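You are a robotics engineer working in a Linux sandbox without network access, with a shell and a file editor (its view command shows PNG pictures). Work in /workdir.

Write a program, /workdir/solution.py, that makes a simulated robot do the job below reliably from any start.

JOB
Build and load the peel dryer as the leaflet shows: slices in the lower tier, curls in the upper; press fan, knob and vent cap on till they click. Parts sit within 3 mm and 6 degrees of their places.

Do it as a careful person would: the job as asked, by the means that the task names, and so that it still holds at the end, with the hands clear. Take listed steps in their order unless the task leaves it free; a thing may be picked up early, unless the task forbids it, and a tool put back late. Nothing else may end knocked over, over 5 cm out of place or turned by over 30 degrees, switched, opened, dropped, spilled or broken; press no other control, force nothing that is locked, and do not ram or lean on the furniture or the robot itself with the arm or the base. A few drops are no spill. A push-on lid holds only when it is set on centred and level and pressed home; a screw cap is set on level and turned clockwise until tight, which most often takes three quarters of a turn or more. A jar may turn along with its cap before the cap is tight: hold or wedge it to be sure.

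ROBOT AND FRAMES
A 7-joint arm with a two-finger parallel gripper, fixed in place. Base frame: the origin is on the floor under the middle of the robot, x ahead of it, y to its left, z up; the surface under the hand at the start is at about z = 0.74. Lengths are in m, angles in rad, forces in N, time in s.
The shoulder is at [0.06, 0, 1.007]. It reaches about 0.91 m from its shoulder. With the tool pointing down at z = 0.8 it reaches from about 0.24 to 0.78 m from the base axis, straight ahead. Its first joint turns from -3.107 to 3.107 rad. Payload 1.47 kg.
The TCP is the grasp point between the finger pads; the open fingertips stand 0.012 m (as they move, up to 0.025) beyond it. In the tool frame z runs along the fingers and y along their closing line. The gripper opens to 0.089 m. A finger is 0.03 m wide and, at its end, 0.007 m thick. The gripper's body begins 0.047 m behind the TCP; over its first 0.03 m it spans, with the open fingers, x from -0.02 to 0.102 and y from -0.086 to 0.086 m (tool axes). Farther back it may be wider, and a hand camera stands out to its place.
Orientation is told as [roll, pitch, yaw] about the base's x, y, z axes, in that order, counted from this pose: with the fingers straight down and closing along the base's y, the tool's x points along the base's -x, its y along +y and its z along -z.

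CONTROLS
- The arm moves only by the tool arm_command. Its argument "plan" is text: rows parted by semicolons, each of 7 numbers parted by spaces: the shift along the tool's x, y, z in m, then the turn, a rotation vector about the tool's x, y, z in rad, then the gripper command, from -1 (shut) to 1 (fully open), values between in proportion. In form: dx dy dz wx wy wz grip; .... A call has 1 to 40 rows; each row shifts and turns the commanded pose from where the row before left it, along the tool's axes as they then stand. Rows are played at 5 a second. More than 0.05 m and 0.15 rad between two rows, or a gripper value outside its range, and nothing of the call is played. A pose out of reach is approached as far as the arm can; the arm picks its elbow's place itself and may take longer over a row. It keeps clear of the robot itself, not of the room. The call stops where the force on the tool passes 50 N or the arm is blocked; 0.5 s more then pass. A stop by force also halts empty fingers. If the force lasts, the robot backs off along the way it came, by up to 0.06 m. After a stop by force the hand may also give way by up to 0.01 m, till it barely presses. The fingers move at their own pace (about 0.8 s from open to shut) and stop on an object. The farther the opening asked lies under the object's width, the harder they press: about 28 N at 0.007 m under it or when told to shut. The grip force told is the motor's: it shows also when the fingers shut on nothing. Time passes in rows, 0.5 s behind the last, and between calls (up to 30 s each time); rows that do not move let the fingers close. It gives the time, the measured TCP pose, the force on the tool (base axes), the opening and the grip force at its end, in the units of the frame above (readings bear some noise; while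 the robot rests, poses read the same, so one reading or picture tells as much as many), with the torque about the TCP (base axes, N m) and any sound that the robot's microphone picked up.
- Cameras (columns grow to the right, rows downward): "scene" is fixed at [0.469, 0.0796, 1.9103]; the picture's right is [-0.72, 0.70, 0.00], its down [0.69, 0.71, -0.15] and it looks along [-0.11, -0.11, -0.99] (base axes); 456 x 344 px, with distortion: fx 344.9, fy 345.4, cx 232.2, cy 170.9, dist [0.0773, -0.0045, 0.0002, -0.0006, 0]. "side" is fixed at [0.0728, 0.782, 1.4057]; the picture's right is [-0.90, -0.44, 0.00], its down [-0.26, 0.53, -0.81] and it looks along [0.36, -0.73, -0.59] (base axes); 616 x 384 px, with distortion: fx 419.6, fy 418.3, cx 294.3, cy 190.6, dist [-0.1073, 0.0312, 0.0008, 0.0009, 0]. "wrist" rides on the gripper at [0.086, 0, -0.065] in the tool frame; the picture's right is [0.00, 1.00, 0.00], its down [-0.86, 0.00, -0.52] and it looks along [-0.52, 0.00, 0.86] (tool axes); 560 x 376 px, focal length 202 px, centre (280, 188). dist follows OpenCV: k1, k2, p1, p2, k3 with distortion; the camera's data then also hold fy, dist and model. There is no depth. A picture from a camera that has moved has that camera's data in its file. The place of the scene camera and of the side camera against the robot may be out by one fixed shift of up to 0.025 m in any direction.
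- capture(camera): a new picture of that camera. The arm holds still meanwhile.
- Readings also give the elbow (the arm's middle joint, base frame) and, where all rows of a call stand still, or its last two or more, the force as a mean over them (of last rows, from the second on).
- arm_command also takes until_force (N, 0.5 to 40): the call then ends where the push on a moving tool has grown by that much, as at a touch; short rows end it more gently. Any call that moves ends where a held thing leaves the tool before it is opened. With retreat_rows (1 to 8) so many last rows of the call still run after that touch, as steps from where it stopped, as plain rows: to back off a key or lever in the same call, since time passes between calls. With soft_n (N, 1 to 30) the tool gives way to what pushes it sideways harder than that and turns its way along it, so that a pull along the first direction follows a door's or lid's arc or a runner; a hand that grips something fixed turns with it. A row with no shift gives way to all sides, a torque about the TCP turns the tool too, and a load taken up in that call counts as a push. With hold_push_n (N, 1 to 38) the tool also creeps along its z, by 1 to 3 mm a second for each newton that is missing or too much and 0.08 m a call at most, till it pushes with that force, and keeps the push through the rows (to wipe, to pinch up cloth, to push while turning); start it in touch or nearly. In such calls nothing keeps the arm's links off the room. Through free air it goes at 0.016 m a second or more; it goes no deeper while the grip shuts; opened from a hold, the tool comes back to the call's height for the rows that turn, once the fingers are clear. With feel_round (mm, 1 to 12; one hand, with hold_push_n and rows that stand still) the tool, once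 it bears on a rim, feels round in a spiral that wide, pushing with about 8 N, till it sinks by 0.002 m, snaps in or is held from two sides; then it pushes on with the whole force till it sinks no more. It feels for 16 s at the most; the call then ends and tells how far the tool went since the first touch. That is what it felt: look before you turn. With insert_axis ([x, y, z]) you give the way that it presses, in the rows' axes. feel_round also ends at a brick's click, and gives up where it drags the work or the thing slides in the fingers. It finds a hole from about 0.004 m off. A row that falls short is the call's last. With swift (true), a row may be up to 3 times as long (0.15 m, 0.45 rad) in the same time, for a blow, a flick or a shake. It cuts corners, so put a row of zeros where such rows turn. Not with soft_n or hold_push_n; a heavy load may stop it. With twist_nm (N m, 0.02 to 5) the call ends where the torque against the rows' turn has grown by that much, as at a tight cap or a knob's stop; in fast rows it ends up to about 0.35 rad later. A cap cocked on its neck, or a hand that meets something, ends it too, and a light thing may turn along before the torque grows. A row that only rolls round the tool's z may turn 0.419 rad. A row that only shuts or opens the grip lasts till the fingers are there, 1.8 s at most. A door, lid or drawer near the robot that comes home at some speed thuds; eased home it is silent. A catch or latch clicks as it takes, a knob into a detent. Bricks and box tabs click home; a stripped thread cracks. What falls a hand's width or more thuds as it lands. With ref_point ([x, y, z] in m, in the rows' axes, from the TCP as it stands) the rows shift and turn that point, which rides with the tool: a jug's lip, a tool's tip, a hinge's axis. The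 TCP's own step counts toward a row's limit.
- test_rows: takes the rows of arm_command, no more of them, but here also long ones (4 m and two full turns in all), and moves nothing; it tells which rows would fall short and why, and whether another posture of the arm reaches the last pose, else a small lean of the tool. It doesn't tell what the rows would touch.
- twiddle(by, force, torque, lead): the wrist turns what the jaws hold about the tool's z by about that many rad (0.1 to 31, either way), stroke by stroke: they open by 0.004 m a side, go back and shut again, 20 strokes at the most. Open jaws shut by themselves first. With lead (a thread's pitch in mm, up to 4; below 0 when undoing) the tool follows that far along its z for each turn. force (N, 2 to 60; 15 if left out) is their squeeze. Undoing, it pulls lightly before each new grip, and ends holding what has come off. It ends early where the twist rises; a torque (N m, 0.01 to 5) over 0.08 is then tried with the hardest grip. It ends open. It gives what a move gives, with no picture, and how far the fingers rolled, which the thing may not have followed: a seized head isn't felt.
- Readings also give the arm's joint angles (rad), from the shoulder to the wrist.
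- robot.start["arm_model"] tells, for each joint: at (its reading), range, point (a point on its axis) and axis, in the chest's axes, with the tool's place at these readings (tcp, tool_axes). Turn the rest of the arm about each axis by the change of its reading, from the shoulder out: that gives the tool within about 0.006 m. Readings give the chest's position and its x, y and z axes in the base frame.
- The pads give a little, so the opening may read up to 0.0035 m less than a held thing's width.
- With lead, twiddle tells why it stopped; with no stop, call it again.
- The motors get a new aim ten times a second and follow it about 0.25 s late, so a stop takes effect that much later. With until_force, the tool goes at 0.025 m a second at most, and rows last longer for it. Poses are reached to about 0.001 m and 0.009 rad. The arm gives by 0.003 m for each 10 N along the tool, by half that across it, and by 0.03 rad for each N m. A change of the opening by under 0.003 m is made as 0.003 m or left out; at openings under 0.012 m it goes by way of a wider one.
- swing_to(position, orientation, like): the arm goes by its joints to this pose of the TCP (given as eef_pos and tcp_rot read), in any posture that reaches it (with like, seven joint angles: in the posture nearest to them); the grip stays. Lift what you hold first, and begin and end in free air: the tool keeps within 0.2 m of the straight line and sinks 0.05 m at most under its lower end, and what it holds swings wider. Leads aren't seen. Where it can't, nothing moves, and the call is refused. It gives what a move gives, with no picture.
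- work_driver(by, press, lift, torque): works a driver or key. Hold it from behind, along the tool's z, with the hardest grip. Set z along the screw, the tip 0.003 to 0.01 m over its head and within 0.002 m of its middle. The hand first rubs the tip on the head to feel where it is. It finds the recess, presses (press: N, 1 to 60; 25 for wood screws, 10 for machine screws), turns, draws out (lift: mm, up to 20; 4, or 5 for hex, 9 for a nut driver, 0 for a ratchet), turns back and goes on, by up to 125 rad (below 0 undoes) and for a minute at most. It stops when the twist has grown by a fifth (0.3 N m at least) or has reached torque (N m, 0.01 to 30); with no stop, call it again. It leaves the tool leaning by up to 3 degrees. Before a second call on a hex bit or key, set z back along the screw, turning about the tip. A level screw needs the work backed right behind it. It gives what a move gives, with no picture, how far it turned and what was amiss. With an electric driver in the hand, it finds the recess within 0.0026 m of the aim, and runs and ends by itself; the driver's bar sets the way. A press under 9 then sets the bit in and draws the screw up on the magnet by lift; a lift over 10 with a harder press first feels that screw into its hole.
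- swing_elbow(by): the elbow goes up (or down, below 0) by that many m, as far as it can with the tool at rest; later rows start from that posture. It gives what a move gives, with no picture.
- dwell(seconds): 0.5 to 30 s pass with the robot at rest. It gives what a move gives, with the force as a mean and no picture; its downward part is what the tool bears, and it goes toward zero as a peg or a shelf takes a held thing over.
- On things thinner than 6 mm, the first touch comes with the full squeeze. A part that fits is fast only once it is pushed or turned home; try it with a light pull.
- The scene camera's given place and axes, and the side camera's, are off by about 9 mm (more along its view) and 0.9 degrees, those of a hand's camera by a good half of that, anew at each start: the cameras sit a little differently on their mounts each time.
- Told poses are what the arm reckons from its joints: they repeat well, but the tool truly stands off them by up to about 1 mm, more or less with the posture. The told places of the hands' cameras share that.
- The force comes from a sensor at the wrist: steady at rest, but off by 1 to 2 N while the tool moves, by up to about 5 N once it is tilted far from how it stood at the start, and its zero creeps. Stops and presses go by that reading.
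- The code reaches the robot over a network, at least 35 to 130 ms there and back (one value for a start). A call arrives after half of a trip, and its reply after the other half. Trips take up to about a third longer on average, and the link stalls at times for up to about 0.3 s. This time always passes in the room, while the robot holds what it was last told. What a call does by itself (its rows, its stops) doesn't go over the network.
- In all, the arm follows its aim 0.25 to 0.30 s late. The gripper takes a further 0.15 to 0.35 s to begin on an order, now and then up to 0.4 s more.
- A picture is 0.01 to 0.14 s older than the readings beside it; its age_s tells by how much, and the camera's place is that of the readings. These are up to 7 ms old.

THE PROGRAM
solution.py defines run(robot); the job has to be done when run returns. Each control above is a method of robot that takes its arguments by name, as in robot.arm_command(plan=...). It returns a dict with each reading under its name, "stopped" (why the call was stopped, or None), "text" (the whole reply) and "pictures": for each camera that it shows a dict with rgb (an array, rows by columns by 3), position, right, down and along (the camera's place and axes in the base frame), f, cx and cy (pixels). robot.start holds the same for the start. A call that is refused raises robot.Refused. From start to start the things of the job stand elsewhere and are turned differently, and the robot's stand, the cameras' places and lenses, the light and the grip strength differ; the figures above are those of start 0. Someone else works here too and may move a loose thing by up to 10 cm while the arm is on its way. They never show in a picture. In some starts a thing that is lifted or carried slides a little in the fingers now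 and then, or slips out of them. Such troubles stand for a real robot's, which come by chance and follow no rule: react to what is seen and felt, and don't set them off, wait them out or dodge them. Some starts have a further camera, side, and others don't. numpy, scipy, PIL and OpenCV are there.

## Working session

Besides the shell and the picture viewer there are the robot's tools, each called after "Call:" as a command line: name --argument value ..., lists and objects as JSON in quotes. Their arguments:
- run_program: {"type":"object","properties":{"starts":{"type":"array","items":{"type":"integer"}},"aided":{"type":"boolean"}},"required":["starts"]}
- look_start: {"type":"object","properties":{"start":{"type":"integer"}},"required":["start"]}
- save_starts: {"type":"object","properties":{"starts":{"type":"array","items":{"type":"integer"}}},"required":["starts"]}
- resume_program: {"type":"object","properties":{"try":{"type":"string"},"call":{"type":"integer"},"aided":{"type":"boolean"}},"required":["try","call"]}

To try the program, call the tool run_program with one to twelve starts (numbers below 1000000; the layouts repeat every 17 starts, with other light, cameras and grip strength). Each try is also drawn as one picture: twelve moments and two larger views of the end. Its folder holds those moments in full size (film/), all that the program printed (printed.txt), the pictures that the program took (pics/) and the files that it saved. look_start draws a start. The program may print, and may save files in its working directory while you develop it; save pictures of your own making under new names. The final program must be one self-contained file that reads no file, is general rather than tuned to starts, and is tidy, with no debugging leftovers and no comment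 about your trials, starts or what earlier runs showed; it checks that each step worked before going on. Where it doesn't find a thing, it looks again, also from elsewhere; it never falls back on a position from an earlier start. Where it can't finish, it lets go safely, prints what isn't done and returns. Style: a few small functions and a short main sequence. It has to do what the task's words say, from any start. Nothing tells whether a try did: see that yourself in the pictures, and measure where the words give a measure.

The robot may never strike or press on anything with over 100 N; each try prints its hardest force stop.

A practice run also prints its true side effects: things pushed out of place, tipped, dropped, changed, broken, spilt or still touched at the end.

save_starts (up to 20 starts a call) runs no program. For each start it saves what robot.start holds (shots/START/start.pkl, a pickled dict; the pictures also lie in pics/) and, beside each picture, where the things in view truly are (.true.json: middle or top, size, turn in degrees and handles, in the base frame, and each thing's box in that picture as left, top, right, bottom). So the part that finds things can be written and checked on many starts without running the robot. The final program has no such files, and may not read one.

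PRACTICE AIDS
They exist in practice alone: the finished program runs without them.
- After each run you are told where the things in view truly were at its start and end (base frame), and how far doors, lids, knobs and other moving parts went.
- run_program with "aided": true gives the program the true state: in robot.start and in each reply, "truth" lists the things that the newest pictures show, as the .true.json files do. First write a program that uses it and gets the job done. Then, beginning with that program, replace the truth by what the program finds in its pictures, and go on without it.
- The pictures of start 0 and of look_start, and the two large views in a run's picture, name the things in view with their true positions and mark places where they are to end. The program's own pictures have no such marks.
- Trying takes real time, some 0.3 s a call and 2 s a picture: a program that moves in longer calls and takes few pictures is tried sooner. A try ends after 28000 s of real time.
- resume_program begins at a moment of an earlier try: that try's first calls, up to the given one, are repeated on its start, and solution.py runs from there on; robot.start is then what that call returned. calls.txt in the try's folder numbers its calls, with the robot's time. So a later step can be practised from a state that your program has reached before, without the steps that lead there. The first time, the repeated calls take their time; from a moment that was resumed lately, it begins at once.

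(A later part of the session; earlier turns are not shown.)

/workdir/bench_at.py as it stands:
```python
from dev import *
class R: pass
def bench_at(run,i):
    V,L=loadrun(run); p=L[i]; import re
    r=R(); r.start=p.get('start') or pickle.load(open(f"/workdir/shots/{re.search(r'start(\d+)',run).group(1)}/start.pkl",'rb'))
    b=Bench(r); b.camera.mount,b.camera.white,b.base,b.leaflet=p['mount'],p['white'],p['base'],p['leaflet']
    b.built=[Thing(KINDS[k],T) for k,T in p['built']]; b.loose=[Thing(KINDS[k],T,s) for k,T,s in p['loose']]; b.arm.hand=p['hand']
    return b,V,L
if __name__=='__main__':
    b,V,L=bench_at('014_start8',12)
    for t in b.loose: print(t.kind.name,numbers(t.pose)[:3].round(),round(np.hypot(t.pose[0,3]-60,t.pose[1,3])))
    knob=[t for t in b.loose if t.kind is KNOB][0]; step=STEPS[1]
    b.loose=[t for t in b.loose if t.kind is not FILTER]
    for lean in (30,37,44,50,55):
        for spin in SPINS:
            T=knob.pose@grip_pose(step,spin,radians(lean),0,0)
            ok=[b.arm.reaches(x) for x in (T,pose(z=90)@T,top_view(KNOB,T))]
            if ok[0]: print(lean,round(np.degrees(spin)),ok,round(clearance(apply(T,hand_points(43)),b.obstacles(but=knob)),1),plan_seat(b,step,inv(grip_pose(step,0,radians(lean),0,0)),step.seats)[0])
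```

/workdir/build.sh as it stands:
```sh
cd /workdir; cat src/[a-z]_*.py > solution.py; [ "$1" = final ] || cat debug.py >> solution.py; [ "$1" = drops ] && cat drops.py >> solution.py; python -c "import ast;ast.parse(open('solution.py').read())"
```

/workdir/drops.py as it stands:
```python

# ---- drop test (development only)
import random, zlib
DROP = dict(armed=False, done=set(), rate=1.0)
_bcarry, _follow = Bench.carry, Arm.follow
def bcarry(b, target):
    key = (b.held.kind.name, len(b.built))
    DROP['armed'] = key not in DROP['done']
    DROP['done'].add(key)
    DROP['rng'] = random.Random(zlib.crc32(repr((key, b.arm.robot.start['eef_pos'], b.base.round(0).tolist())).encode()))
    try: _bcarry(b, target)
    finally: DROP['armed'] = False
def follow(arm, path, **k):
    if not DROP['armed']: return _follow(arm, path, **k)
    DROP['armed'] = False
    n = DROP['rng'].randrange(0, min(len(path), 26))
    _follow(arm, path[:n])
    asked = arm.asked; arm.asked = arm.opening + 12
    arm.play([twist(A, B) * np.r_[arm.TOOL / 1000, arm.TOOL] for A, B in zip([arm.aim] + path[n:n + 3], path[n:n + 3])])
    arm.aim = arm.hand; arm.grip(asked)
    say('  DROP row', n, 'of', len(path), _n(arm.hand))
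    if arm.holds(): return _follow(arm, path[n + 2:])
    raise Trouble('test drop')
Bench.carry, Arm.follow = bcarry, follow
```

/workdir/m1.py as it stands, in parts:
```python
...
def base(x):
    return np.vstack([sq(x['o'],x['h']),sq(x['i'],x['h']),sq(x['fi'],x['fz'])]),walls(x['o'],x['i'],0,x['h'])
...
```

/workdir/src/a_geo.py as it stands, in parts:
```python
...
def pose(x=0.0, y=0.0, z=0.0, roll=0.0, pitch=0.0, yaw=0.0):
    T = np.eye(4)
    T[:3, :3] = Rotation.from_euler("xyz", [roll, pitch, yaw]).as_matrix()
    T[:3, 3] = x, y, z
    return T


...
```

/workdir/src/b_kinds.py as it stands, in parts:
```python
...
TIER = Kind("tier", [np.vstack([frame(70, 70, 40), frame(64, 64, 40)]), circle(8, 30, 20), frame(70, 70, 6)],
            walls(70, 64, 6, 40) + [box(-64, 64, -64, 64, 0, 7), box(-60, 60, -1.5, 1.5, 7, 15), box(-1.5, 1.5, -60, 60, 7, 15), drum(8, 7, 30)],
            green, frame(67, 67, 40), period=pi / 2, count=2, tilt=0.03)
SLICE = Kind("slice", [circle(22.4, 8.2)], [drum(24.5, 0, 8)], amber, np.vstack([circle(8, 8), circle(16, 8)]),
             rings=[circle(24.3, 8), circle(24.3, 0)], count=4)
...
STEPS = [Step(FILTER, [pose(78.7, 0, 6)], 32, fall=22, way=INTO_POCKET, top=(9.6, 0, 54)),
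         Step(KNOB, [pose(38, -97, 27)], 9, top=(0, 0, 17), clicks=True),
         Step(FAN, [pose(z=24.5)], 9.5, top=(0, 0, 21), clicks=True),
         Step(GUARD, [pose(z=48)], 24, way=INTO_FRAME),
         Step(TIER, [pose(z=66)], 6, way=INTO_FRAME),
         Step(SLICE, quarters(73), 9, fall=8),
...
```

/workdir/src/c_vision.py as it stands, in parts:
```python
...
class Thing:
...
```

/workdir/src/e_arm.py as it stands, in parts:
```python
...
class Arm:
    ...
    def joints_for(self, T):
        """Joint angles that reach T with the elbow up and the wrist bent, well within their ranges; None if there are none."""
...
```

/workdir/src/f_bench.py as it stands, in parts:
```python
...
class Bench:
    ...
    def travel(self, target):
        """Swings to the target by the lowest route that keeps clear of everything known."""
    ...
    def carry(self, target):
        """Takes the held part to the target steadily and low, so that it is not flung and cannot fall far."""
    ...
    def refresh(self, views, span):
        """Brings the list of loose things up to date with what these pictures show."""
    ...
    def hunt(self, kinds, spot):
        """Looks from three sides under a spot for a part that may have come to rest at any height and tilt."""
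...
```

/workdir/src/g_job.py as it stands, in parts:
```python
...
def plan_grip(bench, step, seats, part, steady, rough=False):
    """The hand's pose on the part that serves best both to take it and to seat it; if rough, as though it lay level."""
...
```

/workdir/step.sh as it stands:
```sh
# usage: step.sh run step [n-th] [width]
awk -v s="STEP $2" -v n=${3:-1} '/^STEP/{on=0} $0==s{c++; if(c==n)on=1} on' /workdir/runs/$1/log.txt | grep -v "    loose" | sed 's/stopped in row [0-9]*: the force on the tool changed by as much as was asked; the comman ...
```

Call:
run_program --starts '[0,2,4,7,9,11,13,15]' --aided true

```text
start 0: the program ran to its end; ended at 2892 s after 1129 calls; force stops 0; side effects: none; picture: runs/028_start0/film.png
truly, at the start (base frame, m): peel dryer base middle [0.44, -0.029, 0.776], turned -88.0 degrees; air filter middle [0.568, -0.431, 0.775], turned -90.0 degrees; fan guard middle [0.351, 0.175, 0.756], turned -94.0 degrees; drying tier middle [0.362, 0.344, 0.768], turned -94.0 degrees; mandarin slice middle [0.363, -0.186, 0.759], turned -90.0 degrees; mandarin slice middle [0.363, -0.266, 0.759], turned -90.0 degrees; mandarin slice middle [0.363, -0.346, 0.759], turned -90.0 degrees; mandarin slice middle [0.363, -0.426, 0.759], turned -90.0 degrees; drying tier middle [0.521, 0.164, 0.768], turned -94.0 degrees; peel curl middle [0.425, -0.196, 0.759], turned -1.0 degrees; peel curl middle [0.296, -0.288, 0.759], turned 116.0 degrees; peel curl middle [0.497, -0.335, 0.759], turned -44.0 degrees; peel curl middle [0.432, -0.415, 0.759], turned -52.0 degrees; dryer lid middle [0.53, 0.376, 0.759], turned 8.0 degrees; fan middle [0.676, -0.332, 0.75], turned 19.0 degrees; vent cap middle [0.736,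 -0.41, 0.75], turned 69.0 degrees
truly, at the end (base frame, m): peel dryer base middle [0.44, -0.029, 0.776], turned -88.0 degrees; air filter middle [0.466, -0.099, 0.773], turned -89.0 degrees; fan guard middle [0.416, -0.009, 0.82], turned -179.0 degrees; drying tier middle [0.362, 0.344, 0.768], turned -94.0 degrees; mandarin slice middle [0.363, -0.186, 0.759], turned -90.0 degrees; mandarin slice middle [0.363, -0.266, 0.759], turned -90.0 degrees; mandarin slice middle [0.363, -0.346, 0.759], turned -90.0 degrees; mandarin slice middle [0.363, -0.426, 0.759], turned -90.0 degrees; drying tier middle [0.521, 0.153, 0.768], turned -101.0 degrees; peel curl middle [0.425, -0.196, 0.759], turned -1.0 degrees; peel curl middle [0.296, -0.288, 0.759], turned 116.0 degrees; peel curl middle [0.497, -0.335, 0.759], turned -44.0 degrees; peel curl middle [0.432, -0.415, 0.759], turned -52.0 degrees; dryer lid middle [0.53, 0.376, 0.759], turned 8.0 degrees; fan middle [0.464, -0.021, 0.775], turned 124.0 degrees; vent cap middle [0.736, -0.41, 0.75], turned 69.0 degrees
Trying again: test drop.
Trying again: test drop.
Trying again: the knob is not where it seemed.
Trying again: the knob does not go in.
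Trying again: the knob is not where it seemed.
Trying again: there is no way to grip the knob.
Trying again: the knob is not where it seemed.
SKIP the knob could not be fitted
Trying again: test drop.
Trying again: test drop.
Trying again: no guard was found that can be gripped.
Trying again: no guard was found that can be gripped.
Trying again: no guard was found that can be gripped.
Trying again: no guard was found that can be gripped.
Trying again: no guard was found that can be gripped.
SKIP the guard could not be fitted
Trying again: test drop.
Trying again: the dryer is not clearly seen.
Trying again: the dryer is not clearly seen.
Trying again: the dryer is not clearly seen.
Trying again: the dryer is not clearly seen.
Trying again: the dryer is not clearly seen.
SKIP the tier could not be fitted
Stopped: the tier could not be fitted. Not done: tier, slice, tier, curl, lid, cap.
real 9897 cpu 2614 pics 284

start 2: the program ran to its end; ended at 4028 s after 1712 calls; force stops 0; side effects: none; picture: runs/028_start2/film.png
truly, at the start (base frame, m): peel dryer base middle [0.53, 0.006, 0.776], turned -92.0 degrees; air filter middle [0.618, -0.381, 0.775], turned -90.0 degrees; fan guard middle [0.372, 0.197, 0.756], turned -10.0 degrees; drying tier middle [0.394, 0.438, 0.768], turned 25.0 degrees; mandarin slice middle [0.413, -0.136, 0.759], turned -90.0 degrees; mandarin slice middle [0.413, -0.216, 0.759], turned -90.0 degrees; mandarin slice middle [0.413, -0.296, 0.759], turned -90.0 degrees; mandarin slice middle [0.413, -0.376, 0.759], turned -90.0 degrees; drying tier middle [0.589, 0.209, 0.768], turned -90.0 degrees; peel curl middle [0.549, -0.211, 0.759], turned -79.0 degrees; peel curl middle [0.351, -0.329, 0.759],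 turned -85.0 degrees; peel curl middle [0.49, -0.276, 0.759], turned 70.0 degrees; peel curl middle [0.491, -0.363, 0.759], turned -163.0 degrees; dryer lid middle [0.635, 0.394, 0.759], turned 77.0 degrees; fan middle [0.562, -0.14, 0.758], turned 7.0 degrees; vent cap middle [0.782, -0.281, 0.75], turned 97.0 degrees
truly, at the end (base frame, m): peel dryer base middle [0.531, 0.005, 0.776], turned -92.0 degrees; air filter middle [0.603, -0.096, 0.752], turned 78.0 degrees; fan guard middle [0.4, 0.179, 0.756], turned -6.0 degrees; drying tier middle [0.556, 0.013, 0.86], turned -2.0 degrees; mandarin slice middle [0.588, 0.042, 0.816], turned -90.0 degrees; mandarin slice middle [0.523, -0.018, 0.816], turned -100.0 degrees; mandarin slice middle [0.546, -0.098, 0.752], turned -126.0 degrees; mandarin slice middle [0.586, -0.02, 0.816], turned -92.0 degrees; drying tier middle [0.556, 0.012, 0.826], turned -92.0 degrees; peel curl middle [0.603, 0.034, 0.865], turned -67.0 degrees; peel curl middle [0.351, -0.329, 0.759], turned -85.0 degrees; peel curl middle [0.514, -0.007, 0.857], turned 122.0 degrees; peel curl middle [0.536, -0.014, 0.865], turned 167.0 degrees; dryer lid middle [0.648, 0.185, 0.758], turned 82.0 degrees; fan middle [0.555, 0.012, 0.775], turned 94.0 degrees; vent cap middle [0.782, -0.281, 0.75], turned 97.0 degrees
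Trying again: test drop.
Trying again: no filter was found that can be gripped.
Trying again: no filter was found that can be gripped.
Trying again: no filter was found that can be gripped.
Trying again: no filter was found that can be gripped.
Trying again: no filter was found that can be gripped.
SKIP the filter could not be fitted
Trying again: test drop.
Trying again: there is no way to grip the knob.
Trying again: there is no way to grip the knob.
Trying again: there is no way to grip the knob.
Trying again: there is no way to grip the knob.
SKIP the knob could not be fitted
Trying again: test drop.
Trying again: test drop.
Trying again: test drop.
Trying again: test drop.
Trying again: the part slipped out of the fingers.
Trying again: test drop.
Trying again: test drop.
Trying again: the fingers missed the slice.
Trying again: the part slipped out of the fingers.
SKIP the slice could not be fitted
Trying again: test drop.
Trying again: test drop.
Trying again: test drop.
Trying again: the fingers cannot reach the part in the dryer.
Trying again: the fingers cannot reach the part in the dryer.
Trying again: the fingers cannot reach the part in the dryer.
Trying again: the fingers cannot reach the part in the dryer.
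SKIP the curl could not be fitted
Trying again: test drop.
Trying again: the dryer is not clearly seen.
Trying again: the dryer is not clearly seen.
Trying again: the dryer is not clearly seen.
Trying again: the dryer is not clearly seen.
Trying again: the dryer is not clearly seen.
SKIP the lid could not be fitted
Stopped: the lid could not be fitted. Not done: lid, cap.
real 11254 cpu 2864 pics 399

start 4: the program ran to its end; ended at 2140 s after 952 calls; force stops 1, the hardest at 50 N; side effects: none; picture: runs/028_start4/film.png
truly, at the start (base frame, m): peel dryer base middle [0.391, 0.279, 0.776], turned 128.0 degrees; air filter middle [0.774, 0.094, 0.775], turned -45.0 degrees; fan guard middle [0.224, 0.367, 0.756], turned -45.0 degrees; drying tier middle [0.057, 0.544, 0.768], turned -139.0 degrees; mandarin slice middle [0.456, 0.124, 0.759], turned -45.0 degrees; mandarin slice middle [0.512, 0.067, 0.759], turned -45.0 degrees; mandarin slice middle [0.568, 0.01, 0.759], turned -45.0 degrees; mandarin slice middle [0.624, -0.047, 0.759], turned -45.0 degrees; drying tier middle [0.344, 0.487, 0.768], turned -45.0 degrees; peel curl middle [0.556, 0.11, 0.759], turned 61.0 degrees; peel curl middle [0.62, 0.155, 0.759], turned 57.0 degrees; peel curl middle [0.499, -0.013, 0.759], turned -115.0 degrees; peel curl middle [0.701, -0.017, 0.759], turned 29.0 degrees; dryer lid middle [0.242, 0.612, 0.759], turned -127.0 degrees; fan middle [0.633, 0.264, 0.758], turned 70.0 degrees; vent cap middle [0.691, 0.215, 0.758], turned 61.0 degrees
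truly, at the end (base frame, m): peel dryer base middle [0.364, 0.266, 0.776], turned 128.0 degrees; air filter middle [0.302, 0.307, 0.773], turned -53.0 degrees; fan guard middle [0.328, 0.227, 0.811], turned -52.0 degrees; drying tier middle [0.058, 0.542, 0.768], turned -142.0 degrees; mandarin slice middle [0.456, 0.124, 0.759], turned -45.0 degrees; mandarin slice middle [0.512, 0.067, 0.759], turned -45.0 degrees; mandarin slice middle [0.568, 0.01, 0.759], turned -45.0 degrees; mandarin slice middle [0.624, -0.047, 0.759], turned -45.0 degrees; drying tier middle [0.454, 0.402, 0.775], turned -34.0 degrees; peel curl middle [0.556, 0.11, 0.759], turned 61.0 degrees; peel curl middle [0.62, 0.155, 0.759], turned 57.0 degrees; peel curl middle [0.499, -0.013, 0.759], turned -115.0 degrees; peel curl middle [0.701, -0.017, 0.759], turned 29.0 degrees; dryer lid middle [0.242, 0.612, 0.759], turned -127.0 degrees; fan middle [0.349, 0.245, 0.775], turned -145.0 degrees; vent cap middle [0.691, 0.215, 0.758], turned 61.0 degrees
Trying again: test drop.
Trying again: test drop.
Trying again: no knob was found that can be gripped.
Trying again: there is no way to grip the knob.
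Trying again: no knob was found that can be gripped.
Trying again: no knob was found that can be gripped.
SKIP the knob could not be fitted
Trying again: test drop.
Trying again: test drop.
Trying again: test drop.
Trying again: the dryer is not clearly seen.
Trying again: the dryer is not clearly seen.
Trying again: the dryer is not clearly seen.
Trying again: the dryer is not clearly seen.
Trying again: the dryer is not clearly seen.
SKIP the tier could not be fitted
Stopped: the tier could not be fitted. Not done: tier, slice, tier, curl, lid, cap.
real 5950 cpu 1329 pics 220

start 7: the program ran to its end; ended at 4361 s after 1885 calls; force stops 0; side effects: none; picture: runs/028_start7/film.png
truly, at the start (base frame, m): peel dryer base middle [0.428, 0.373, 0.776], turned -40.0 degrees; air filter middle [0.749, 0.122, 0.775], turned -42.0 degrees; fan guard middle [0.172, 0.368, 0.756], turned 130.0 degrees; drying tier middle [0.075, 0.567, 0.768], turned 159.0 degrees; mandarin slice middle [0.429, 0.136, 0.759], turned -42.0 degrees; mandarin slice middle [0.489, 0.082, 0.759], turned -42.0 degrees; mandarin slice middle [0.548, 0.028, 0.759], turned -42.0 degrees; mandarin slice middle [0.607, -0.026, 0.759], turned -42.0 degrees; drying tier middle [0.304, 0.517, 0.768], turned -46.0 degrees; peel curl middle [0.515, 0.24, 0.759], turned -77.0 degrees; peel curl middle [0.588, 0.095, 0.759], turned 7.0 degrees; peel curl middle [0.556, -0.076, 0.759], turned 66.0 degrees; peel curl middle [0.38, 0.098, 0.759], turned -54.0 degrees; dryer lid middle [0.217, 0.735, 0.757], turned 108.0 degrees; fan middle [0.571, 0.288, 0.758], turned -42.0 degrees; vent cap middle [0.709, 0.288, 0.75], turned 103.0 degrees
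truly, at the end (base frame, m): peel dryer base middle [0.417, 0.376, 0.776], turned -40.0 degrees; air filter middle [0.487, 0.35, 0.789], turned -40.0 degrees; fan guard middle [0.19, 0.392, 0.756], turned 131.0 degrees; drying tier middle [0.426, 0.399, 0.86], turned 140.0 degrees; mandarin slice middle [0.47, 0.402, 0.816], turned -95.0 degrees; mandarin slice middle [0.497, 0.116, 0.756], turned -34.0 degrees; mandarin slice middle [0.548, 0.028, 0.759], turned -42.0 degrees; mandarin slice middle [0.607, -0.026, 0.759], turned -42.0 degrees; drying tier middle [0.427, 0.4, 0.826], turned -130.0 degrees; peel curl middle [0.485, 0.298, 0.759], turned -12.0 degrees; peel curl middle [0.469, 0.404, 0.857], turned -3.0 degrees; peel curl middle [0.422, 0.442, 0.857], turned -167.0 degrees; peel curl middle [0.381, 0.395, 0.857], turned 178.0 degrees; dryer lid middle [0.425, 0.399, 0.885], turned 140.0 degrees; fan middle [0.427, 0.4, 0.775], turned 58.0 degrees; vent cap middle [0.423, 0.397, 0.906], turned -50.0 degrees
Trying again: test drop.
Trying again: there is no way to grip the filter.
Trying again: the fingers missed the filter.
Trying again: the fingers missed the filter.
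Trying again: the fingers missed the filter.
SKIP the filter could not be fitted
Trying again: test drop.
Trying again: no knob was found that can be gripped.
Trying again: no knob was found that can be gripped.
Trying again: no knob was found that can be gripped.
Trying again: no knob was found that can be gripped.
Trying again: no knob was found that can be gripped.
SKIP the knob could not be fitted
Trying again: test drop.
Trying again: the fingers missed the guard.
Trying again: test drop.
Trying again: test drop.
Trying again: test drop.
SKIP the slice could not be fitted
Trying again: test drop.
Trying again: test drop.
Trying again: test drop.
Trying again: test drop.
Trying again: no curl was found that can be gripped.
Trying again: no curl was found that can be gripped.
Trying again: no curl was found that can be gripped.
SKIP the curl could not be fitted
Trying again: test drop.
Trying again: the part slipped out of the fingers.
Trying again: test drop.
SKIP the cap could not be fitted
The dryer is built and loaded.
real 11150 cpu 2836 pics 443

start 9: the program ran to its end; ended at 3982 s after 1455 calls; force stops 0; side effects: none; picture: runs/028_start9/film.png
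truly, at the start (base frame, m): peel dryer base middle [0.525, 0.06, 0.776], turned -90.0 degrees; air filter middle [0.569, -0.325, 0.775], turned -89.0 degrees; fan guard middle [0.374, 0.257, 0.756], turned -90.0 degrees; drying tier middle [0.349, 0.478, 0.768], turned -45.0 degrees; mandarin slice middle [0.362, -0.082, 0.759], turned -89.0 degrees; mandarin slice middle [0.363, -0.162, 0.759], turned -89.0 degrees; mandarin slice middle [0.364, -0.242, 0.759], turned -89.0 degrees; mandarin slice middle [0.364, -0.322, 0.759], turned -89.0 degrees; drying tier middle [0.522, 0.248, 0.768], turned -90.0 degrees; peel curl middle [0.286, -0.083, 0.757], turned -97.0 degrees; peel curl middle [0.467, -0.121, 0.759], turned 3.0 degrees; peel curl middle [0.475, -0.182, 0.759], turned -144.0 degrees; peel curl middle [0.297, -0.183, 0.759], turned -5.0 degrees; dryer lid middle [0.576, 0.453, 0.759], turned 136.0 degrees; fan middle [0.596, -0.104, 0.758], turned 2.0 degrees; vent cap middle [0.59, -0.173, 0.758], turned 4.0 degrees
truly, at the end (base frame, m): peel dryer base middle [0.526, 0.059, 0.776], turned -90.0 degrees; air filter middle [0.55, -0.011, 0.773], turned -90.0 degrees; fan guard middle [0.54, 0.025, 0.82], turned -90.0 degrees; drying tier middle [0.349, 0.477, 0.768], turned -48.0 degrees; mandarin slice middle [0.362, -0.082, 0.759], turned -89.0 degrees; mandarin slice middle [0.363, -0.162, 0.759], turned -89.0 degrees; mandarin slice middle [0.364, -0.242, 0.759], turned -89.0 degrees; mandarin slice middle [0.364, -0.322, 0.759], turned -89.0 degrees; drying tier middle [0.528, 0.238, 0.768], turned -100.0 degrees; peel curl middle [0.286, -0.083, 0.757], turned -97.0 degrees; peel curl middle [0.467, -0.121, 0.759], turned 3.0 degrees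; peel curl middle [0.475, -0.182, 0.759], turned -144.0 degrees; peel curl middle [0.297, -0.183, 0.759], turned -5.0 degrees; dryer lid middle [0.576, 0.453, 0.759], turned 136.0 degrees; fan middle [0.548, 0.051, 0.772], turned -41.0 degrees; vent cap middle [0.59, -0.173, 0.758], turned 4.0 degrees
Trying again: test drop.
Trying again: test drop.
Trying again: the knob does not go in.
Trying again: the knob does not go in.
Trying again: the knob does not go in.
Trying again: the knob does not go in.
Trying again: the knob does not go in.
SKIP the knob could not be fitted
Trying again: test drop.
Trying again: the fan is not where it seemed.
Trying again: the fingers missed the fan.
Trying again: there is no way to grip the fan.
Trying again: there is no way to grip the fan.
Trying again: there is no way to grip the fan.
SKIP the fan could not be fitted
Trying again: test drop.
Trying again: no guard was found that can be gripped.
Trying again: no guard was found that can be gripped.
Trying again: no guard was found that can be gripped.
Trying again: no guard was found that can be gripped.
Trying again: no guard was found that can be gripped.
SKIP the guard could not be fitted
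Trying again: test drop.
Trying again: the dryer is not clearly seen.
Trying again: the dryer is not clearly seen.
Trying again: the dryer is not clearly seen.
Trying again: the dryer is not clearly seen.
Trying again: the dryer is not clearly seen.
SKIP the tier could not be fitted
Stopped: the tier could not be fitted. Not done: tier, slice, tier, curl, lid, cap.
real 11307 cpu 2864 pics 343

start 11: the program ran to its end; ended at 4210 s after 1441 calls; force stops 1, the hardest at 63 N; side effects: none; picture: runs/028_start11/film.png
truly, at the start (base frame, m): peel dryer base middle [0.428, -0.028, 0.776], turned -88.0 degrees; air filter middle [0.518, -0.431, 0.775], turned -90.0 degrees; fan guard middle [0.32, 0.172, 0.756], turned -88.0 degrees; drying tier middle [0.315, 0.341, 0.768], turned -88.0 degrees; mandarin slice middle [0.313, -0.186, 0.759], turned -90.0 degrees; mandarin slice middle [0.313, -0.266, 0.759], turned -90.0 degrees; mandarin slice middle [0.313, -0.346, 0.759], turned -90.0 degrees; mandarin slice middle [0.313, -0.426, 0.759], turned -90.0 degrees; drying tier middle [0.49, 0.177, 0.768], turned -88.0 degrees; peel curl middle [0.423, -0.154, 0.759], turned -139.0 degrees; peel curl middle [0.234, -0.246, 0.757], turned 21.0 degrees; peel curl middle [0.418, -0.346, 0.759], turned 50.0 degrees; peel curl middle [0.443, -0.423, 0.759], turned -158.0 degrees; dryer lid middle [0.517, 0.373, 0.759], turned 150.0 degrees; fan middle [0.533, -0.197, 0.758], turned -9.0 degrees; vent cap middle [0.682, -0.294, 0.75], turned 178.0 degrees
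truly, at the end (base frame, m): peel dryer base middle [0.496, -0.006, 0.776], turned -88.0 degrees; air filter middle [0.505, -0.146, 0.752], turned -85.0 degrees; fan guard middle [0.349, 0.163, 0.756], turned -88.0 degrees; drying tier middle [0.315, 0.341, 0.768], turned -88.0 degrees; mandarin slice middle [0.313, -0.186, 0.759], turned -90.0 degrees; mandarin slice middle [0.313, -0.266, 0.759], turned -90.0 degrees; mandarin slice middle [0.313, -0.346, 0.759], turned -90.0 degrees; mandarin slice middle [0.313, -0.426, 0.759], turned -90.0 degrees; drying tier middle [0.506, 0.059, 0.832], turned -89.0 degrees; peel curl middle [0.407, -0.133, 0.755], turned 142.0 degrees; peel curl middle [0.234, -0.246, 0.757], turned 21.0 degrees; peel curl middle [0.418, -0.346, 0.759], turned 50.0 degrees; peel curl middle [0.443, -0.423, 0.759], turned -158.0 degrees; dryer lid middle [0.517, 0.373, 0.759], turned 150.0 degrees; fan middle [0.52, 0.003, 0.775], turned -21.0 degrees; vent cap middle [0.682, -0.294, 0.75], turned 178.0 degrees
Trying again: test drop.
Trying again: no filter was found that can be gripped.
Trying again: no filter was found that can be gripped.
Trying again: no filter was found that can be gripped.
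Trying again: no filter was found that can be gripped.
Trying again: no filter was found that can be gripped.
SKIP the filter could not be fitted
Trying again: test drop.
Trying again: the knob is not where it seemed.
Trying again: no knob was found that can be gripped.
Trying again: no knob was found that can be gripped.
Trying again: no knob was found that can be gripped.
SKIP the knob could not be fitted
Trying again: test drop.
Trying again: test drop.
Trying again: test drop.
Trying again: no tier was found that can be gripped.
Trying again: no tier was found that can be gripped.
Trying again: no tier was found that can be gripped.
Trying again: no tier was found that can be gripped.
Trying again: no tier was found that can be gripped.
SKIP the tier could not be fitted
Stopped: the tier could not be fitted. Not done: tier, slice, tier, curl, lid, cap.
real 14542 cpu 5441 pics 426

start 13: the program ran to its end; ended at 7150 s after 2591 calls; force stops 2, the hardest at 64 N; side effects: dryer vent on the floor; dryer slice0 broken; picture: runs/028_start13/film.png
truly, at the start (base frame, m): peel dryer base middle [0.474, 0.353, 0.776], turned -45.0 degrees; air filter middle [0.812, 0.132, 0.775], turned -45.0 degrees; fan guard middle [0.257, 0.4, 0.756], turned -41.0 degrees; drying tier middle [0.129, 0.513, 0.768], turned -41.0 degrees; mandarin slice middle [0.494, 0.161, 0.759], turned -45.0 degrees; mandarin slice middle [0.551, 0.104, 0.759], turned -45.0 degrees; mandarin slice middle [0.607, 0.047, 0.759], turned -45.0 degrees; mandarin slice middle [0.664, -0.009, 0.759], turned -45.0 degrees; drying tier middle [0.369, 0.528, 0.768], turned -41.0 degrees; peel curl middle [0.561, 0.206, 0.759], turned -117.0 degrees; peel curl middle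 [0.625, 0.178, 0.759], turned 25.0 degrees; peel curl middle [0.491, 0.047, 0.756], turned -103.0 degrees; peel curl middle [0.75, 0.052, 0.759], turned 76.0 degrees; dryer lid middle [0.227, 0.683, 0.759], turned 74.0 degrees; fan middle [0.643, 0.306, 0.758], turned -45.0 degrees; vent cap middle [0.69, 0.212, 0.758], turned 14.0 degrees
truly, at the end (base frame, m): peel dryer base middle [0.474, 0.353, 0.776], turned -45.0 degrees; air filter middle [0.569, 0.292, 0.752], turned 132.0 degrees; fan guard middle [0.301, 0.402, 0.756], turned -41.0 degrees; drying tier middle [0.486, 0.374, 0.86], turned -135.0 degrees; mandarin slice middle [0.529, 0.374, 0.816], turned -56.0 degrees; mandarin slice middle [0.442, 0.375, 0.816], turned 25.0 degrees; mandarin slice middle [0.594, 0.15, 0.752], turned -17.0 degrees; mandarin slice middle [0.664, -0.009, 0.759], turned -45.0 degrees; drying tier middle [0.485, 0.375, 0.826], turned -45.0 degrees; peel curl middle [0.529, 0.375, 0.857], turned -60.0 degrees; peel curl middle [0.492, 0.334, 0.857], turned 89.0 degrees; peel curl middle [0.491, 0.046, 0.756], turned -103.0 degrees; peel curl middle [0.75, 0.052, 0.759], turned 76.0 degrees; dryer lid middle [0.487, 0.374, 0.885], turned -45.0 degrees; fan middle [0.643, 0.332, 0.761], turned 139.0 degrees; vent cap middle [1.048, -0.011, 0.01], turned 93.0 degrees
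Trying again: test drop.
Trying again: no filter was found that can be gripped.
Trying again: no filter was found that can be gripped.
Trying again: no filter was found that can be gripped.
Trying again: no filter was found that can be gripped.
SKIP the filter could not be fitted
Trying again: test drop.
Trying again: no knob was found that can be gripped.
Trying again: no knob was found that can be gripped.
Trying again: no knob was found that can be gripped.
SKIP the knob could not be fitted
Trying again: test drop.
Trying again: the fingers missed the fan.
Trying again: the fingers missed the fan.
Trying again: the fingers missed the fan.
Trying again: the fingers missed the fan.
Trying again: the fingers missed the fan.
SKIP the fan could not be fitted
Trying again: test drop.
Trying again: no guard was found that can be gripped.
Trying again: no guard was found that can be gripped.
Trying again: no guard was found that can be gripped.
Trying again: no guard was found that can be gripped.
Trying again: the fingers met something on the way to the guard.
SKIP the guard could not be fitted
Trying again: test drop.
Trying again: test drop.
Trying again: the fingers missed the slice.
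Trying again: test drop.
Trying again: test drop.
SKIP the slice could not be fitted
Trying again: test drop.
Trying again: test drop.
Trying again: test drop.
SKIP the curl could not be fitted
Trying again: test drop.
Trying again: test drop.
Trying again: no cap was found that can be gripped.
Trying again: no cap was found that can be gripped.
Trying again: no cap was found that can be gripped.
Trying again: no cap was found that can be gripped.
Trying again: no cap was found that can be gripped.
SKIP the cap could not be fitted
The dryer is built and loaded.
real 16859 cpu 6168 pics 688

start 15: the program ran to its end; ended at 4618 s after 1849 calls; force stops 0; side effects: none; picture: runs/028_start15/film.png
truly, at the start (base frame, m): peel dryer base middle [0.513, -0.091, 0.776], turned -91.0 degrees; air filter middle [0.56, -0.491, 0.775], turned -91.0 degrees; fan guard middle [0.343, 0.108, 0.756], turned -121.0 degrees; drying tier middle [0.396, 0.339, 0.768], turned -153.0 degrees; mandarin slice middle [0.359, -0.243, 0.759], turned -91.0 degrees; mandarin slice middle [0.358, -0.323, 0.759], turned -91.0 degrees; mandarin slice middle [0.357, -0.403, 0.759], turned -91.0 degrees; mandarin slice middle [0.355, -0.483, 0.759], turned -91.0 degrees; drying tier middle [0.543, 0.116, 0.768], turned -90.0 degrees; peel curl middle [0.494, -0.295, 0.759], turned 36.0 degrees; peel curl middle [0.291, -0.424, 0.759], turned -115.0 degrees; peel curl middle [0.284, -0.327, 0.757], turned 89.0 degrees; peel curl middle [0.293, -0.226, 0.759], turned 174.0 degrees; dryer lid middle [0.602, 0.293, 0.759], turned -19.0 degrees; fan middle [0.567, -0.248, 0.758], turned -91.0 degrees; vent cap middle [0.719, -0.391, 0.75], turned -121.0 degrees
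truly, at the end (base frame, m): peel dryer base middle [0.513, -0.09, 0.776], turned -91.0 degrees; air filter middle [0.537, -0.161, 0.773], turned -91.0 degrees; fan guard middle [0.357, 0.103, 0.756], turned -130.0 degrees; drying tier middle [0.538, -0.082, 0.826], turned 179.0 degrees; mandarin slice middle [0.507, -0.051, 0.816], turned -78.0 degrees; mandarin slice middle [0.518, -0.118, 0.822], turned -102.0 degrees; mandarin slice middle [0.357, -0.403, 0.759], turned -91.0 degrees; mandarin slice middle [0.355, -0.483, 0.759], turned -91.0 degrees; drying tier middle [0.538, -0.082, 0.86], turned -90.0 degrees; peel curl middle [0.507, -0.113, 0.857], turned 94.0 degrees; peel curl middle [0.57, -0.051, 0.857], turned 20.0 degrees; peel curl middle [0.507, -0.05, 0.857], turned 120.0 degrees; peel curl middle [0.569, -0.114, 0.857], turned -178.0 degrees; dryer lid middle [0.598, 0.019, 0.816], turned -80.0 degrees; fan middle [0.564, -0.248, 0.761], turned 109.0 degrees; vent cap middle [0.719, -0.391, 0.75], turned -121.0 degrees
Trying again: test drop.
Trying again: test drop.
Trying again: test drop.
Trying again: the fingers missed the fan.
Trying again: the fingers missed the fan.
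Trying again: the fingers missed the fan.
Trying again: the fingers missed the fan.
Trying again: the fingers missed the fan.
SKIP the fan could not be fitted
Trying again: test drop.
Trying again: the fingers missed the guard.
Trying again: the fingers missed the guard.
Trying again: the fingers missed the guard.
Trying again: the fingers missed the guard.
Trying again: the fingers missed the guard.
SKIP the guard could not be fitted
Trying again: test drop.
Trying again: test drop.
Trying again: test drop.
SKIP the slice could not be fitted
Trying again: test drop.
Trying again: the dryer is not clearly seen.
Trying again: test drop.
Trying again: test drop.
Trying again: test drop.
Trying again: test drop.
Trying again: test drop.
Trying again: no lid was found that can be gripped.
Trying again: no lid was found that can be gripped.
Trying again: no lid was found that can be gripped.
Trying again: no lid was found that can be gripped.
Trying again: no lid was found that can be gripped.
SKIP the lid could not be fitted
Stopped: the lid could not be fitted. Not done: lid, cap.
real 14577 cpu 5294 pics 459
```

```bash
cd /workdir; sh build.sh; for n in 0 2 4 7 9 11 13 15; do awk -v n=$n '/^STEP/{s=$2} /DROP row/{d=$3"/"$5; z=$8; f=1} /    hunt/&&f{f=0; sub(/ *hunt \[[^]]*\]/,""); print n,s,d,z,$0}' runs/028_start$n/log.txt; done | sed "s/, /,/g; s/\.0\([],]\)/\1/g; s/[('\")]//g" | awk '{k=$2; $2=""; a[k]=a[k]"\n"$0} END{for(k in a) if (k!="slice" && k!="curl") print "== "k a[k]}' | cut -c1-170
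```

```text
== guard
0  19/20 899, [guard,[463.4,-19.7,812.1,-0,0,0.9],0.62] TRUE [[436,-17,820],0]
2  2/21 856.2, [guard,[400.5,178.6,748.3,0,-0,-6],0.81] TRUE [[400,179,756],0]
4  13/20 869, [guard,[311.6,270,812.9,0,0,40.7],0.78] TRUE [[312,270,820],0]
9  22/24 899.2, [guard,[548.8,68.7,813.8,-3.8,-1.1,-1.2],0.58] TRUE [[546,42,820],0]
11  2/20 840.2, [guard,[348.5,163,748.7,0,-0,1.9],0.81] TRUE [[349,163,756],0]
13  3/19 854.8, [guard,[300.5,401.6,748.2,0,-0,-41.7],0.71] TRUE [[301,402,756],0]
15  2/34 829.9, [guard,[356.8,102.3,748.5,0,0,-40.1],0.81] TRUE [[357,103,756],0]
== cap
7  18/32 935.5, [cap,[504.4,412.2,814.8,24.2,-0.2,-0.1],0.49] TRUE []
13  8/25 900.9, [cap,[540.6,358.3,816.7,36.8,-0.5,-0.4],0.68] TRUE []
== fan
0  18/38 913.2, [fan,[623.5,-165.1,745.6,-2.1,11.8,-5.1],0.87] TRUE [[626,-165,757],13]
2  5/14 863.7, [fan,[545.3,-104.2,751.8,-3.5,-8.3,3.5],0.8] TRUE [[544,-103,763],9]
4  22/33 862.3, [fan,[430.6,247.4,812.2,0,-0,0],0.79] TRUE [[431,247,822],0]
7  7/17 863.2, [fan,[583.5,371.2,743.5,-5.8,5.7,2.8],0.78] TRUE [[585,372,755],9]
9  11/15 861.8, [fan,[548.2,49.2,779.5,15.4,1.5,-3.7],0.64] TRUE [[548,51,772],161]
11  0/19 817, [fan,[534.1,-188.5,752,8.3,-0.1,3.9],0.82] TRUE [[534,-191,763],9]
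13  7/20 882.8, [fan,[635.8,315.9,767.8,-2.5,29.4,-2.2],0.62] TRUE [[632,316,761],149]
15  5/17 863.1, [fan,[559.8,-251.1,769.2,26.8,-12.4,1.5],0.62] TRUE [[562,-247,761],151]
== tier
0  1/21 858.8, [tier,[519.1,152.6,747.9,-0,-0,-3.8],0.92] TRUE [[519,153,768],0]
2  11/21 869, [tier,[562.9,153.6,747.8,-0,-0,-2],0.83] TRUE [[563,154,768],0]
2  8/35 823.1, [tier,[470,344.6,747.9,-0,-0,19.2],0.86] TRUE [[470,345,768],0]
4  14/24 888.4, [] TRUE []
7  2/21 867.6, [tier,[311.3,510.2,747.7,0,-0,-44.9],0.92] TRUE [[311,510,768],0]
7  11/32 843.5, [tier,[219.9,527.8,749.9,-1.9,-0,-29.7],0.9] TRUE [[221,529,770],2]
9  2/21 868.7, [tier,[526.8,239.2,748,-0,-0,-1.3],0.9] TRUE [[527,239,768],0]
11  13/21 883.4, [tier,[505.4,59,811.7,0,-0,1.1],0.83] TRUE [[506,59,832],0]
13  8/24 873.3, [tier,[406,497.3,781.5,-20.5,-10.9,18.1],0.87] TRUE [[400,503,800],23]
13  18/30 903.1, [tier,[366.3,469.2,750,0,0.1,44.3],0.89] TRUE [[366,469,771],2,[484,375,826],0]
15  7/22 872.9, [tier,[552.2,71.8,767.9,-16.2,0.6,-29],0.51] TRUE [[557,79,794],27]
15  6/25 904.3, [tier,[562.8,100,747.9,-0,0,20.7],0.92] TRUE [[563,101,768],0]
== lid
2  14/33 932.9, [lid,[646.5,187.2,746.8,1.6,4.1,-8.2],0.77] TRUE [[647,187,759],6]
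7  5/34 854.9, [lid,[286.2,688.9,745.2,-1.3,3.8,24.4],0.8] TRUE [[287,689,757],4]
13  21/33 933, [lid,[383.6,486.7,748.7,-0.1,-0,-44],0.85] TRUE [[384,487,761],2]
15  21/31 931.9, [] TRUE [[598,19,816],86]
== knob
0  19/23 857.4, [] TRUE []
2  22/26 857, [knob,[404.4,-74.2,742,-0,0,-0],0.79] TRUE []
4  2/28 860.4, [knob,[782.6,204.4,741.5,1.3,-8.6,2.3],0.77] TRUE []
7  7/32 864.3, [] TRUE []
9  10/26 815.5, [knob,[527,-70.8,750.2,0,0,-0],0.8] TRUE []
11  22/40 855.8, [knob,[584.4,-151.5,742.6,0,0,-0],0.72] TRUE []
13  15/30 852, [knob,[634.8,390.9,742.3,0,-0,0],0.78] TRUE []
15  3/24 811.2, [knob,[567.8,-338.8,748.1,0,0,0],0.83] TRUE []
== filter
0  12/28 851.8, [filter,[546.2,-258.1,748.2,0,-0,-89.3],0.8] TRUE [[546,-258,775],0]
2  19/26 869.2, [fallen filter,[602.9,-96.5,747.3,-0,0,65.6],0.89] TRUE [[603,-96,752],90]
4  3/38 858.5, [filter,[747.8,138.6,748.3,0,-0,-46.2],0.81] TRUE [[748,138,775],0]
7  0/26 852.6, [fallen filter,[719.4,155.6,747.3,-0,0,137.6],0.94] TRUE [[720,155,752],90]
9  19/25 887.2, [filter,[541.7,-54.1,747.7,0,-0,-89.9],0.77] TRUE [[542,-55,775],0]
11  22/27 900.6, [fallen filter,[504.9,-145.5,747,0,-0,11.7],0.92] TRUE [[505,-146,752],90]
13  0/26 855.3, [fallen filter,[784.5,166,748,0,-0,135.1],0.94] TRUE [[785,166,752],90]
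15  21/26 900, [filter,[529.3,-195.8,739.3,0,0,-91.5],0.79] TRUE [[530,-195,767],0]
```

```bash
cd /workdir && for n in 0 2 4 7 9 11 13 15; do awk -v n=$n '/^STEP/{s=$2} /DROP row/{d=$3"/"$5; z=$8; f=1} /    hunt/&&f{f=0; sub(/ *hunt \[[^]]*\]/,""); print n,s,d,z,$0}' runs/028_start$n/log.txt; done | sed "s/, /,/g; s/\.[0-9]\([],]\)/\1/g; s/[('\")]//g" | grep -E "^[0-9]+ (slice|curl)" | sort -k2,2 -s | cut -c1-150; echo; for r in runs/028_start*; do awk -v r=$r '/^STEP/{s=$2} /^  [a-z_]+ call/{ph=$1} /left the tool/{x=$0; getline n1; getline n2; if (n1 !~ /DROP/ && n2 !~ /DROP/) {sub(/.*stopped stopped/,"",x); print r,s,ph,substr(x,1,12),"|",substr(n1,1,60)}}' $r/log.txt; done | sed 's#runs/028_##; s/  */ /g'
```

```text
2 curl 19/21 942, [curl,[602,38,859,27,0,0],0.46] TRUE [[603,34,865],99]
2 curl 25/34 920, [curl,[538,-19,863,-43,-40,-0],0.53] TRUE [[603,34,865],99,[515,-16,857],0,[535,-15,865],40]
7 curl 8/22 920, [curl,[481,297,750,-5,22,1],0.45] TRUE [[485,298,759],84]
7 curl 18/38 810, [curl,[565,190,747,0,0,0],0.84] TRUE [[485,298,759],84,[565,191,759],0]
7 curl 5/25 845, [curl,[357,223,739,0,0,0],0.77] TRUE [[357,223,751],180]
13 curl 4/24 881, [curl,[579,227,746,-0,0,-0],0.8] TRUE [[579,227,759],0,[628,181,759],0]
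13 curl 19/26 926, [curl,[492,320,847,-0,-0,0],0.76] TRUE [[527,375,857],0,[493,321,858],175]
15 curl 8/25 886, [curl,[404,-215,748,-0,-0,0],0.78] TRUE [[494,-295,759],0,[404,-215,759],0]
15 curl 3/30 816, [curl,[316,-315,747,0,-0,0],0.8] TRUE [[317,-315,759],0]
15 curl 23/34 926, [curl,[638,-185,740,-0,-0,0],0.67] TRUE [[494,-295,759],0,[639,-184,751],0,[508,-49,857],0,[570,-113,857],0]
15 curl 3/18 866, [curl,[494,-268,747,0,-0,-0],0.79] TRUE [[495,-268,759],0]
2 slice 6/20 885, [slice,[491,-85,747,-10,5,2],0.91] TRUE [[492,-85,750],15]
2 slice 17/23 890, [slice,[542,-114,749,-0,0,0],0.89] TRUE [[587,43,816],0,[543,-114,752],180]
2 slice 17/27 884, [slice,[545,-100,747,0,0,0],0.88] TRUE [[587,43,816],0,[523,-16,816],180,[545,-101,752],0]
7 slice 20/23 906, [slice,[482,404,814,-1,-8,-2],0.91] TRUE [[482,405,818],174]
7 slice 3/26 805, [slice,[496,115,752,-10,4,0],0.94] TRUE [[497,116,756],10]
13 slice 16/20 905, [slice,[505,355,833,16,13,0],0.85] TRUE [[506,355,838],17]
13 slice 12/24 884, [slice,[537,272,752,1,-9,-0],0.89] TRUE [[528,372,816],0,[537,273,756],17]
13 slice 7/28 810, [slice,[599,154,759,17,-17,0],0.93] TRUE [[599,153,762],26]
15 slice 4/20 874, [slice,[417,-221,747,-0,0,0],0.91] TRUE [[417,-221,752],0]
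15 slice 20/25 905, [slice,[530,-123,819,-0,-15,0],0.9] TRUE [[507,-53,816],0,[530,-123,824],20]

start15 curl take in row 3: t | grip 37.5 -> 45.9 0.7
start15 curl take in row 3: t | grip 37.5 -> 42.0 1.6
start2 slice seat_part in row 8: t | grip 40.8 -> 40.9 0.1
start2 slice take in row 3: t | grip 37.7 -> 37.6 0.1
start7 lid seat_part in row 8: t | grip 20.9 -> 20.4 0.3
```

```bash
cd /workdir && sh step.sh 028_start15 guard 1 150 | sed -n '8,36p'; grep -n -i "force on the tool passed\|passed 50\|blocked" runs/028_start*/log.txt | cut -c1-220
```

```text
    grip plan [0.0,-0.0,30.0,0.0,0.0,-45.0] part [343.3,108.0,748.4,-0.0,0.0,-31.4] cpu 0.1
      move (2.5,) 5N True left [-0.2,-0.1,0.2] F [-0.4,-0.1,-0.1]
      grip 10 -> 18.0 19.0
  seat_part call 361
      grip 10.0 -> 9.6 0.1
  DROP row 2 of 34 [370.1,96.3,829.9,-0.2,0.0,-95.2]
   !! seat_part test drop
  recover call 364
  let_go call 364
      grip 27 -> 26.7 0.1
    pic 67 call 370 t 626.8 [370.0,96.2,940.5,-0.1,0.0,77.0]
    pic 68 call 373 t 631.1 [370.0,96.2,940.2,0.0,-0.1,-162.8]
    pic 69 call 376 t 635.4 [369.5,96.9,940.2,0.0,-0.1,-42.6]
    hunt [370.1,96.4,810.3] [('guard',[356.8,102.3,748.5,0.0,0.0,-40.1],0.81)] TRUE [([357.0,103.0,756.0],0)]
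    pic 70 call 379 t 647.0 [487.5,-74.8,937.9,-0.1,11.6,170.1]
    pic 71 call 382 t 649.3 [571.5,-89.7,908.4,-0.1,11.6,170.2]
    track base [-0.0,-0.0,0.0,-0.0,-0.0,0.0] 0.88
  inspect 0 built; awry [] loose [([0.3,1.6,72.1,-0.1,-0.1,-0.0],0.69)] true []
  take call 382
   !! plan_grip there is no way to grip the guard
   !! plan_grip there is no way to grip the guard
    pic 72 call 385 t 665.3 [373.8,-231.9,1086.6,-0.2,-0.1,148.0]
    pic 73 call 388 t 668.2 [557.5,-270.5,1087.2,-0.1,35.1,154.0]
    pic 74 call 391 t 671.6 [540.1,0.5,1087.2,0.1,34.8,180.0]
    pic 75 call 394 t 674.1 [556.5,272.3,1087.0,-0.0,34.9,-153.8]
    pic 76 call 397 t 677.1 [372.6,233.1,1087.0,0.0,0.1,-148.0]
   !! plan_grip there is no way to grip the guard
   !! plan_grip there is no way to grip the guard
    pic 77 call 400 t 711.6 [284.3,-336.1,1086.7,-0.2,-0.1,130.2]
runs/028_start11/log.txt:376:      heard None stopped stopped in row 3: the force on the tool passed its limit at 63 N (the readings are from after the stop); the commanded pose is now the measured one [-0.3, -1.2, 0.4] 
runs/028_start13/log.txt:484:      heard None stopped stopped in row 2: the force on the tool passed its limit at 64 N (the readings are from after the stop); the commanded pose is now the measured one [1.5, -6.0, 4.7] [
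runs/028_start13/log.txt:1219:      heard None stopped stopped in row 16: the force on the tool passed its limit at 53 N (the readings are from after the stop); the commanded pose is now the measured one [0.3, -1.1, 2.2]
runs/028_start4/log.txt:211:      heard None stopped stopped in row 4: the force on the tool passed its limit at 50 N (the readings are from after the stop); the commanded pose is now the measured one [-0.1, -1.0, 0.2] [
```

```bash
cd /workdir; cat > prof.py <<'E'
from bench_at import *
import cProfile,pstats,sys
def prof(name,f,n=7):
    p=cProfile.Profile(); t=time.time(); p.enable(); r=f(); p.disable(); print('==',name,round(time.time()-t,2))
    st=pstats.Stats(p); rows=sorted(st.stats.items(),key=lambda kv:-kv[1][3])
    print('  ',[(k[2],v[0],round(v[3],2)) for k,v in rows if 'workdir/src' in k[0] and k[2][0]!='<'][:n+5]); return r
b,V,L=bench_at('021_start2',12)
views=[V[i] for i in range(1,6)]
prof('survey',lambda:b.refresh(views,400))
step=STEPS[5]; part=[t for t in b.loose if t.kind is SLICE][0]
b.built.append(Thing(TIER,pose(z=66)))
h=prof('plan',lambda:plan_grip(b,step,step.seats,part,0,True))
b.arm.swing=lambda T:None; b.arm.follow=lambda *a,**k:None; b.arm.hand=b.arm.aim=h@pose(z=30); b.arm.joints=b.arm.joints_for(b.arm.hand)
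T=b.base@pose(z=200,yaw=pi/2)
prof('travel',lambda:b.travel(T))
prof('carry',lambda:b.carry(T))
b,V,L=bench_at('021_start1',62); b.look_from=lambda poses:[V[i] for i in (62,63,64)]
prof('hunt',lambda:b.hunt((SLICE,),pose(529.9,195.0,799.6)))
E
python prof.py; env | grep -i -E "omp|blas|thread"
```

```text
== survey 54.45
   [('refresh', 1, 54.45), ('search', 50, 27.21), ('settle', 70, 26.93), ('response', 2280, 24.89), ('fitted', 538, 24.01), ('fit', 538, 24.01), ('marks', 14940, 19.85), ('trace', 16914, 18.37), ('sees', 33097, 13.8), ('hidden', 33097, 12.7), ('project', 187713, 4.19), ('misses', 22596, 3.26)]
== plan 6.39
   [('plan_grip', 1, 6.39), ('cheapest', 1, 6.19), ('extra', 384, 6.19), ('crowding', 1845, 4.64), ('clearance', 6462, 4.57), ('plan_seat', 16, 3.62), ('extra', 1536, 3.43), ('reaches', 394, 1.18), ('joints_for', 1334, 1.17), ('forward', 5650, 0.87), ('pose', 12457, 0.2), ('awkwardness', 2592, 0.19)]Traceback (most recent call last):
  File "/workdir/prof.py", line 15, in <module>
    prof('travel',lambda:b.travel(T))
    ~~~~^^^^^^^^^^^^^^^^^^^^^^^^^^^^^
  File "/workdir/prof.py", line 4, in prof
    p=cProfile.Profile(); t=time.time(); p.enable(); r=f(); p.disable(); print('==',name,round(time.time()-t,2))
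                                                       ~^^
  File "/workdir/prof.py", line 15, in <lambda>
    prof('travel',lambda:b.travel(T))
                         ~~~~~~~~^^^
  File "/workdir/src/f_bench.py", line 41, in travel
    raise Trouble("out of reach")
dev.Trouble: out of reach
```

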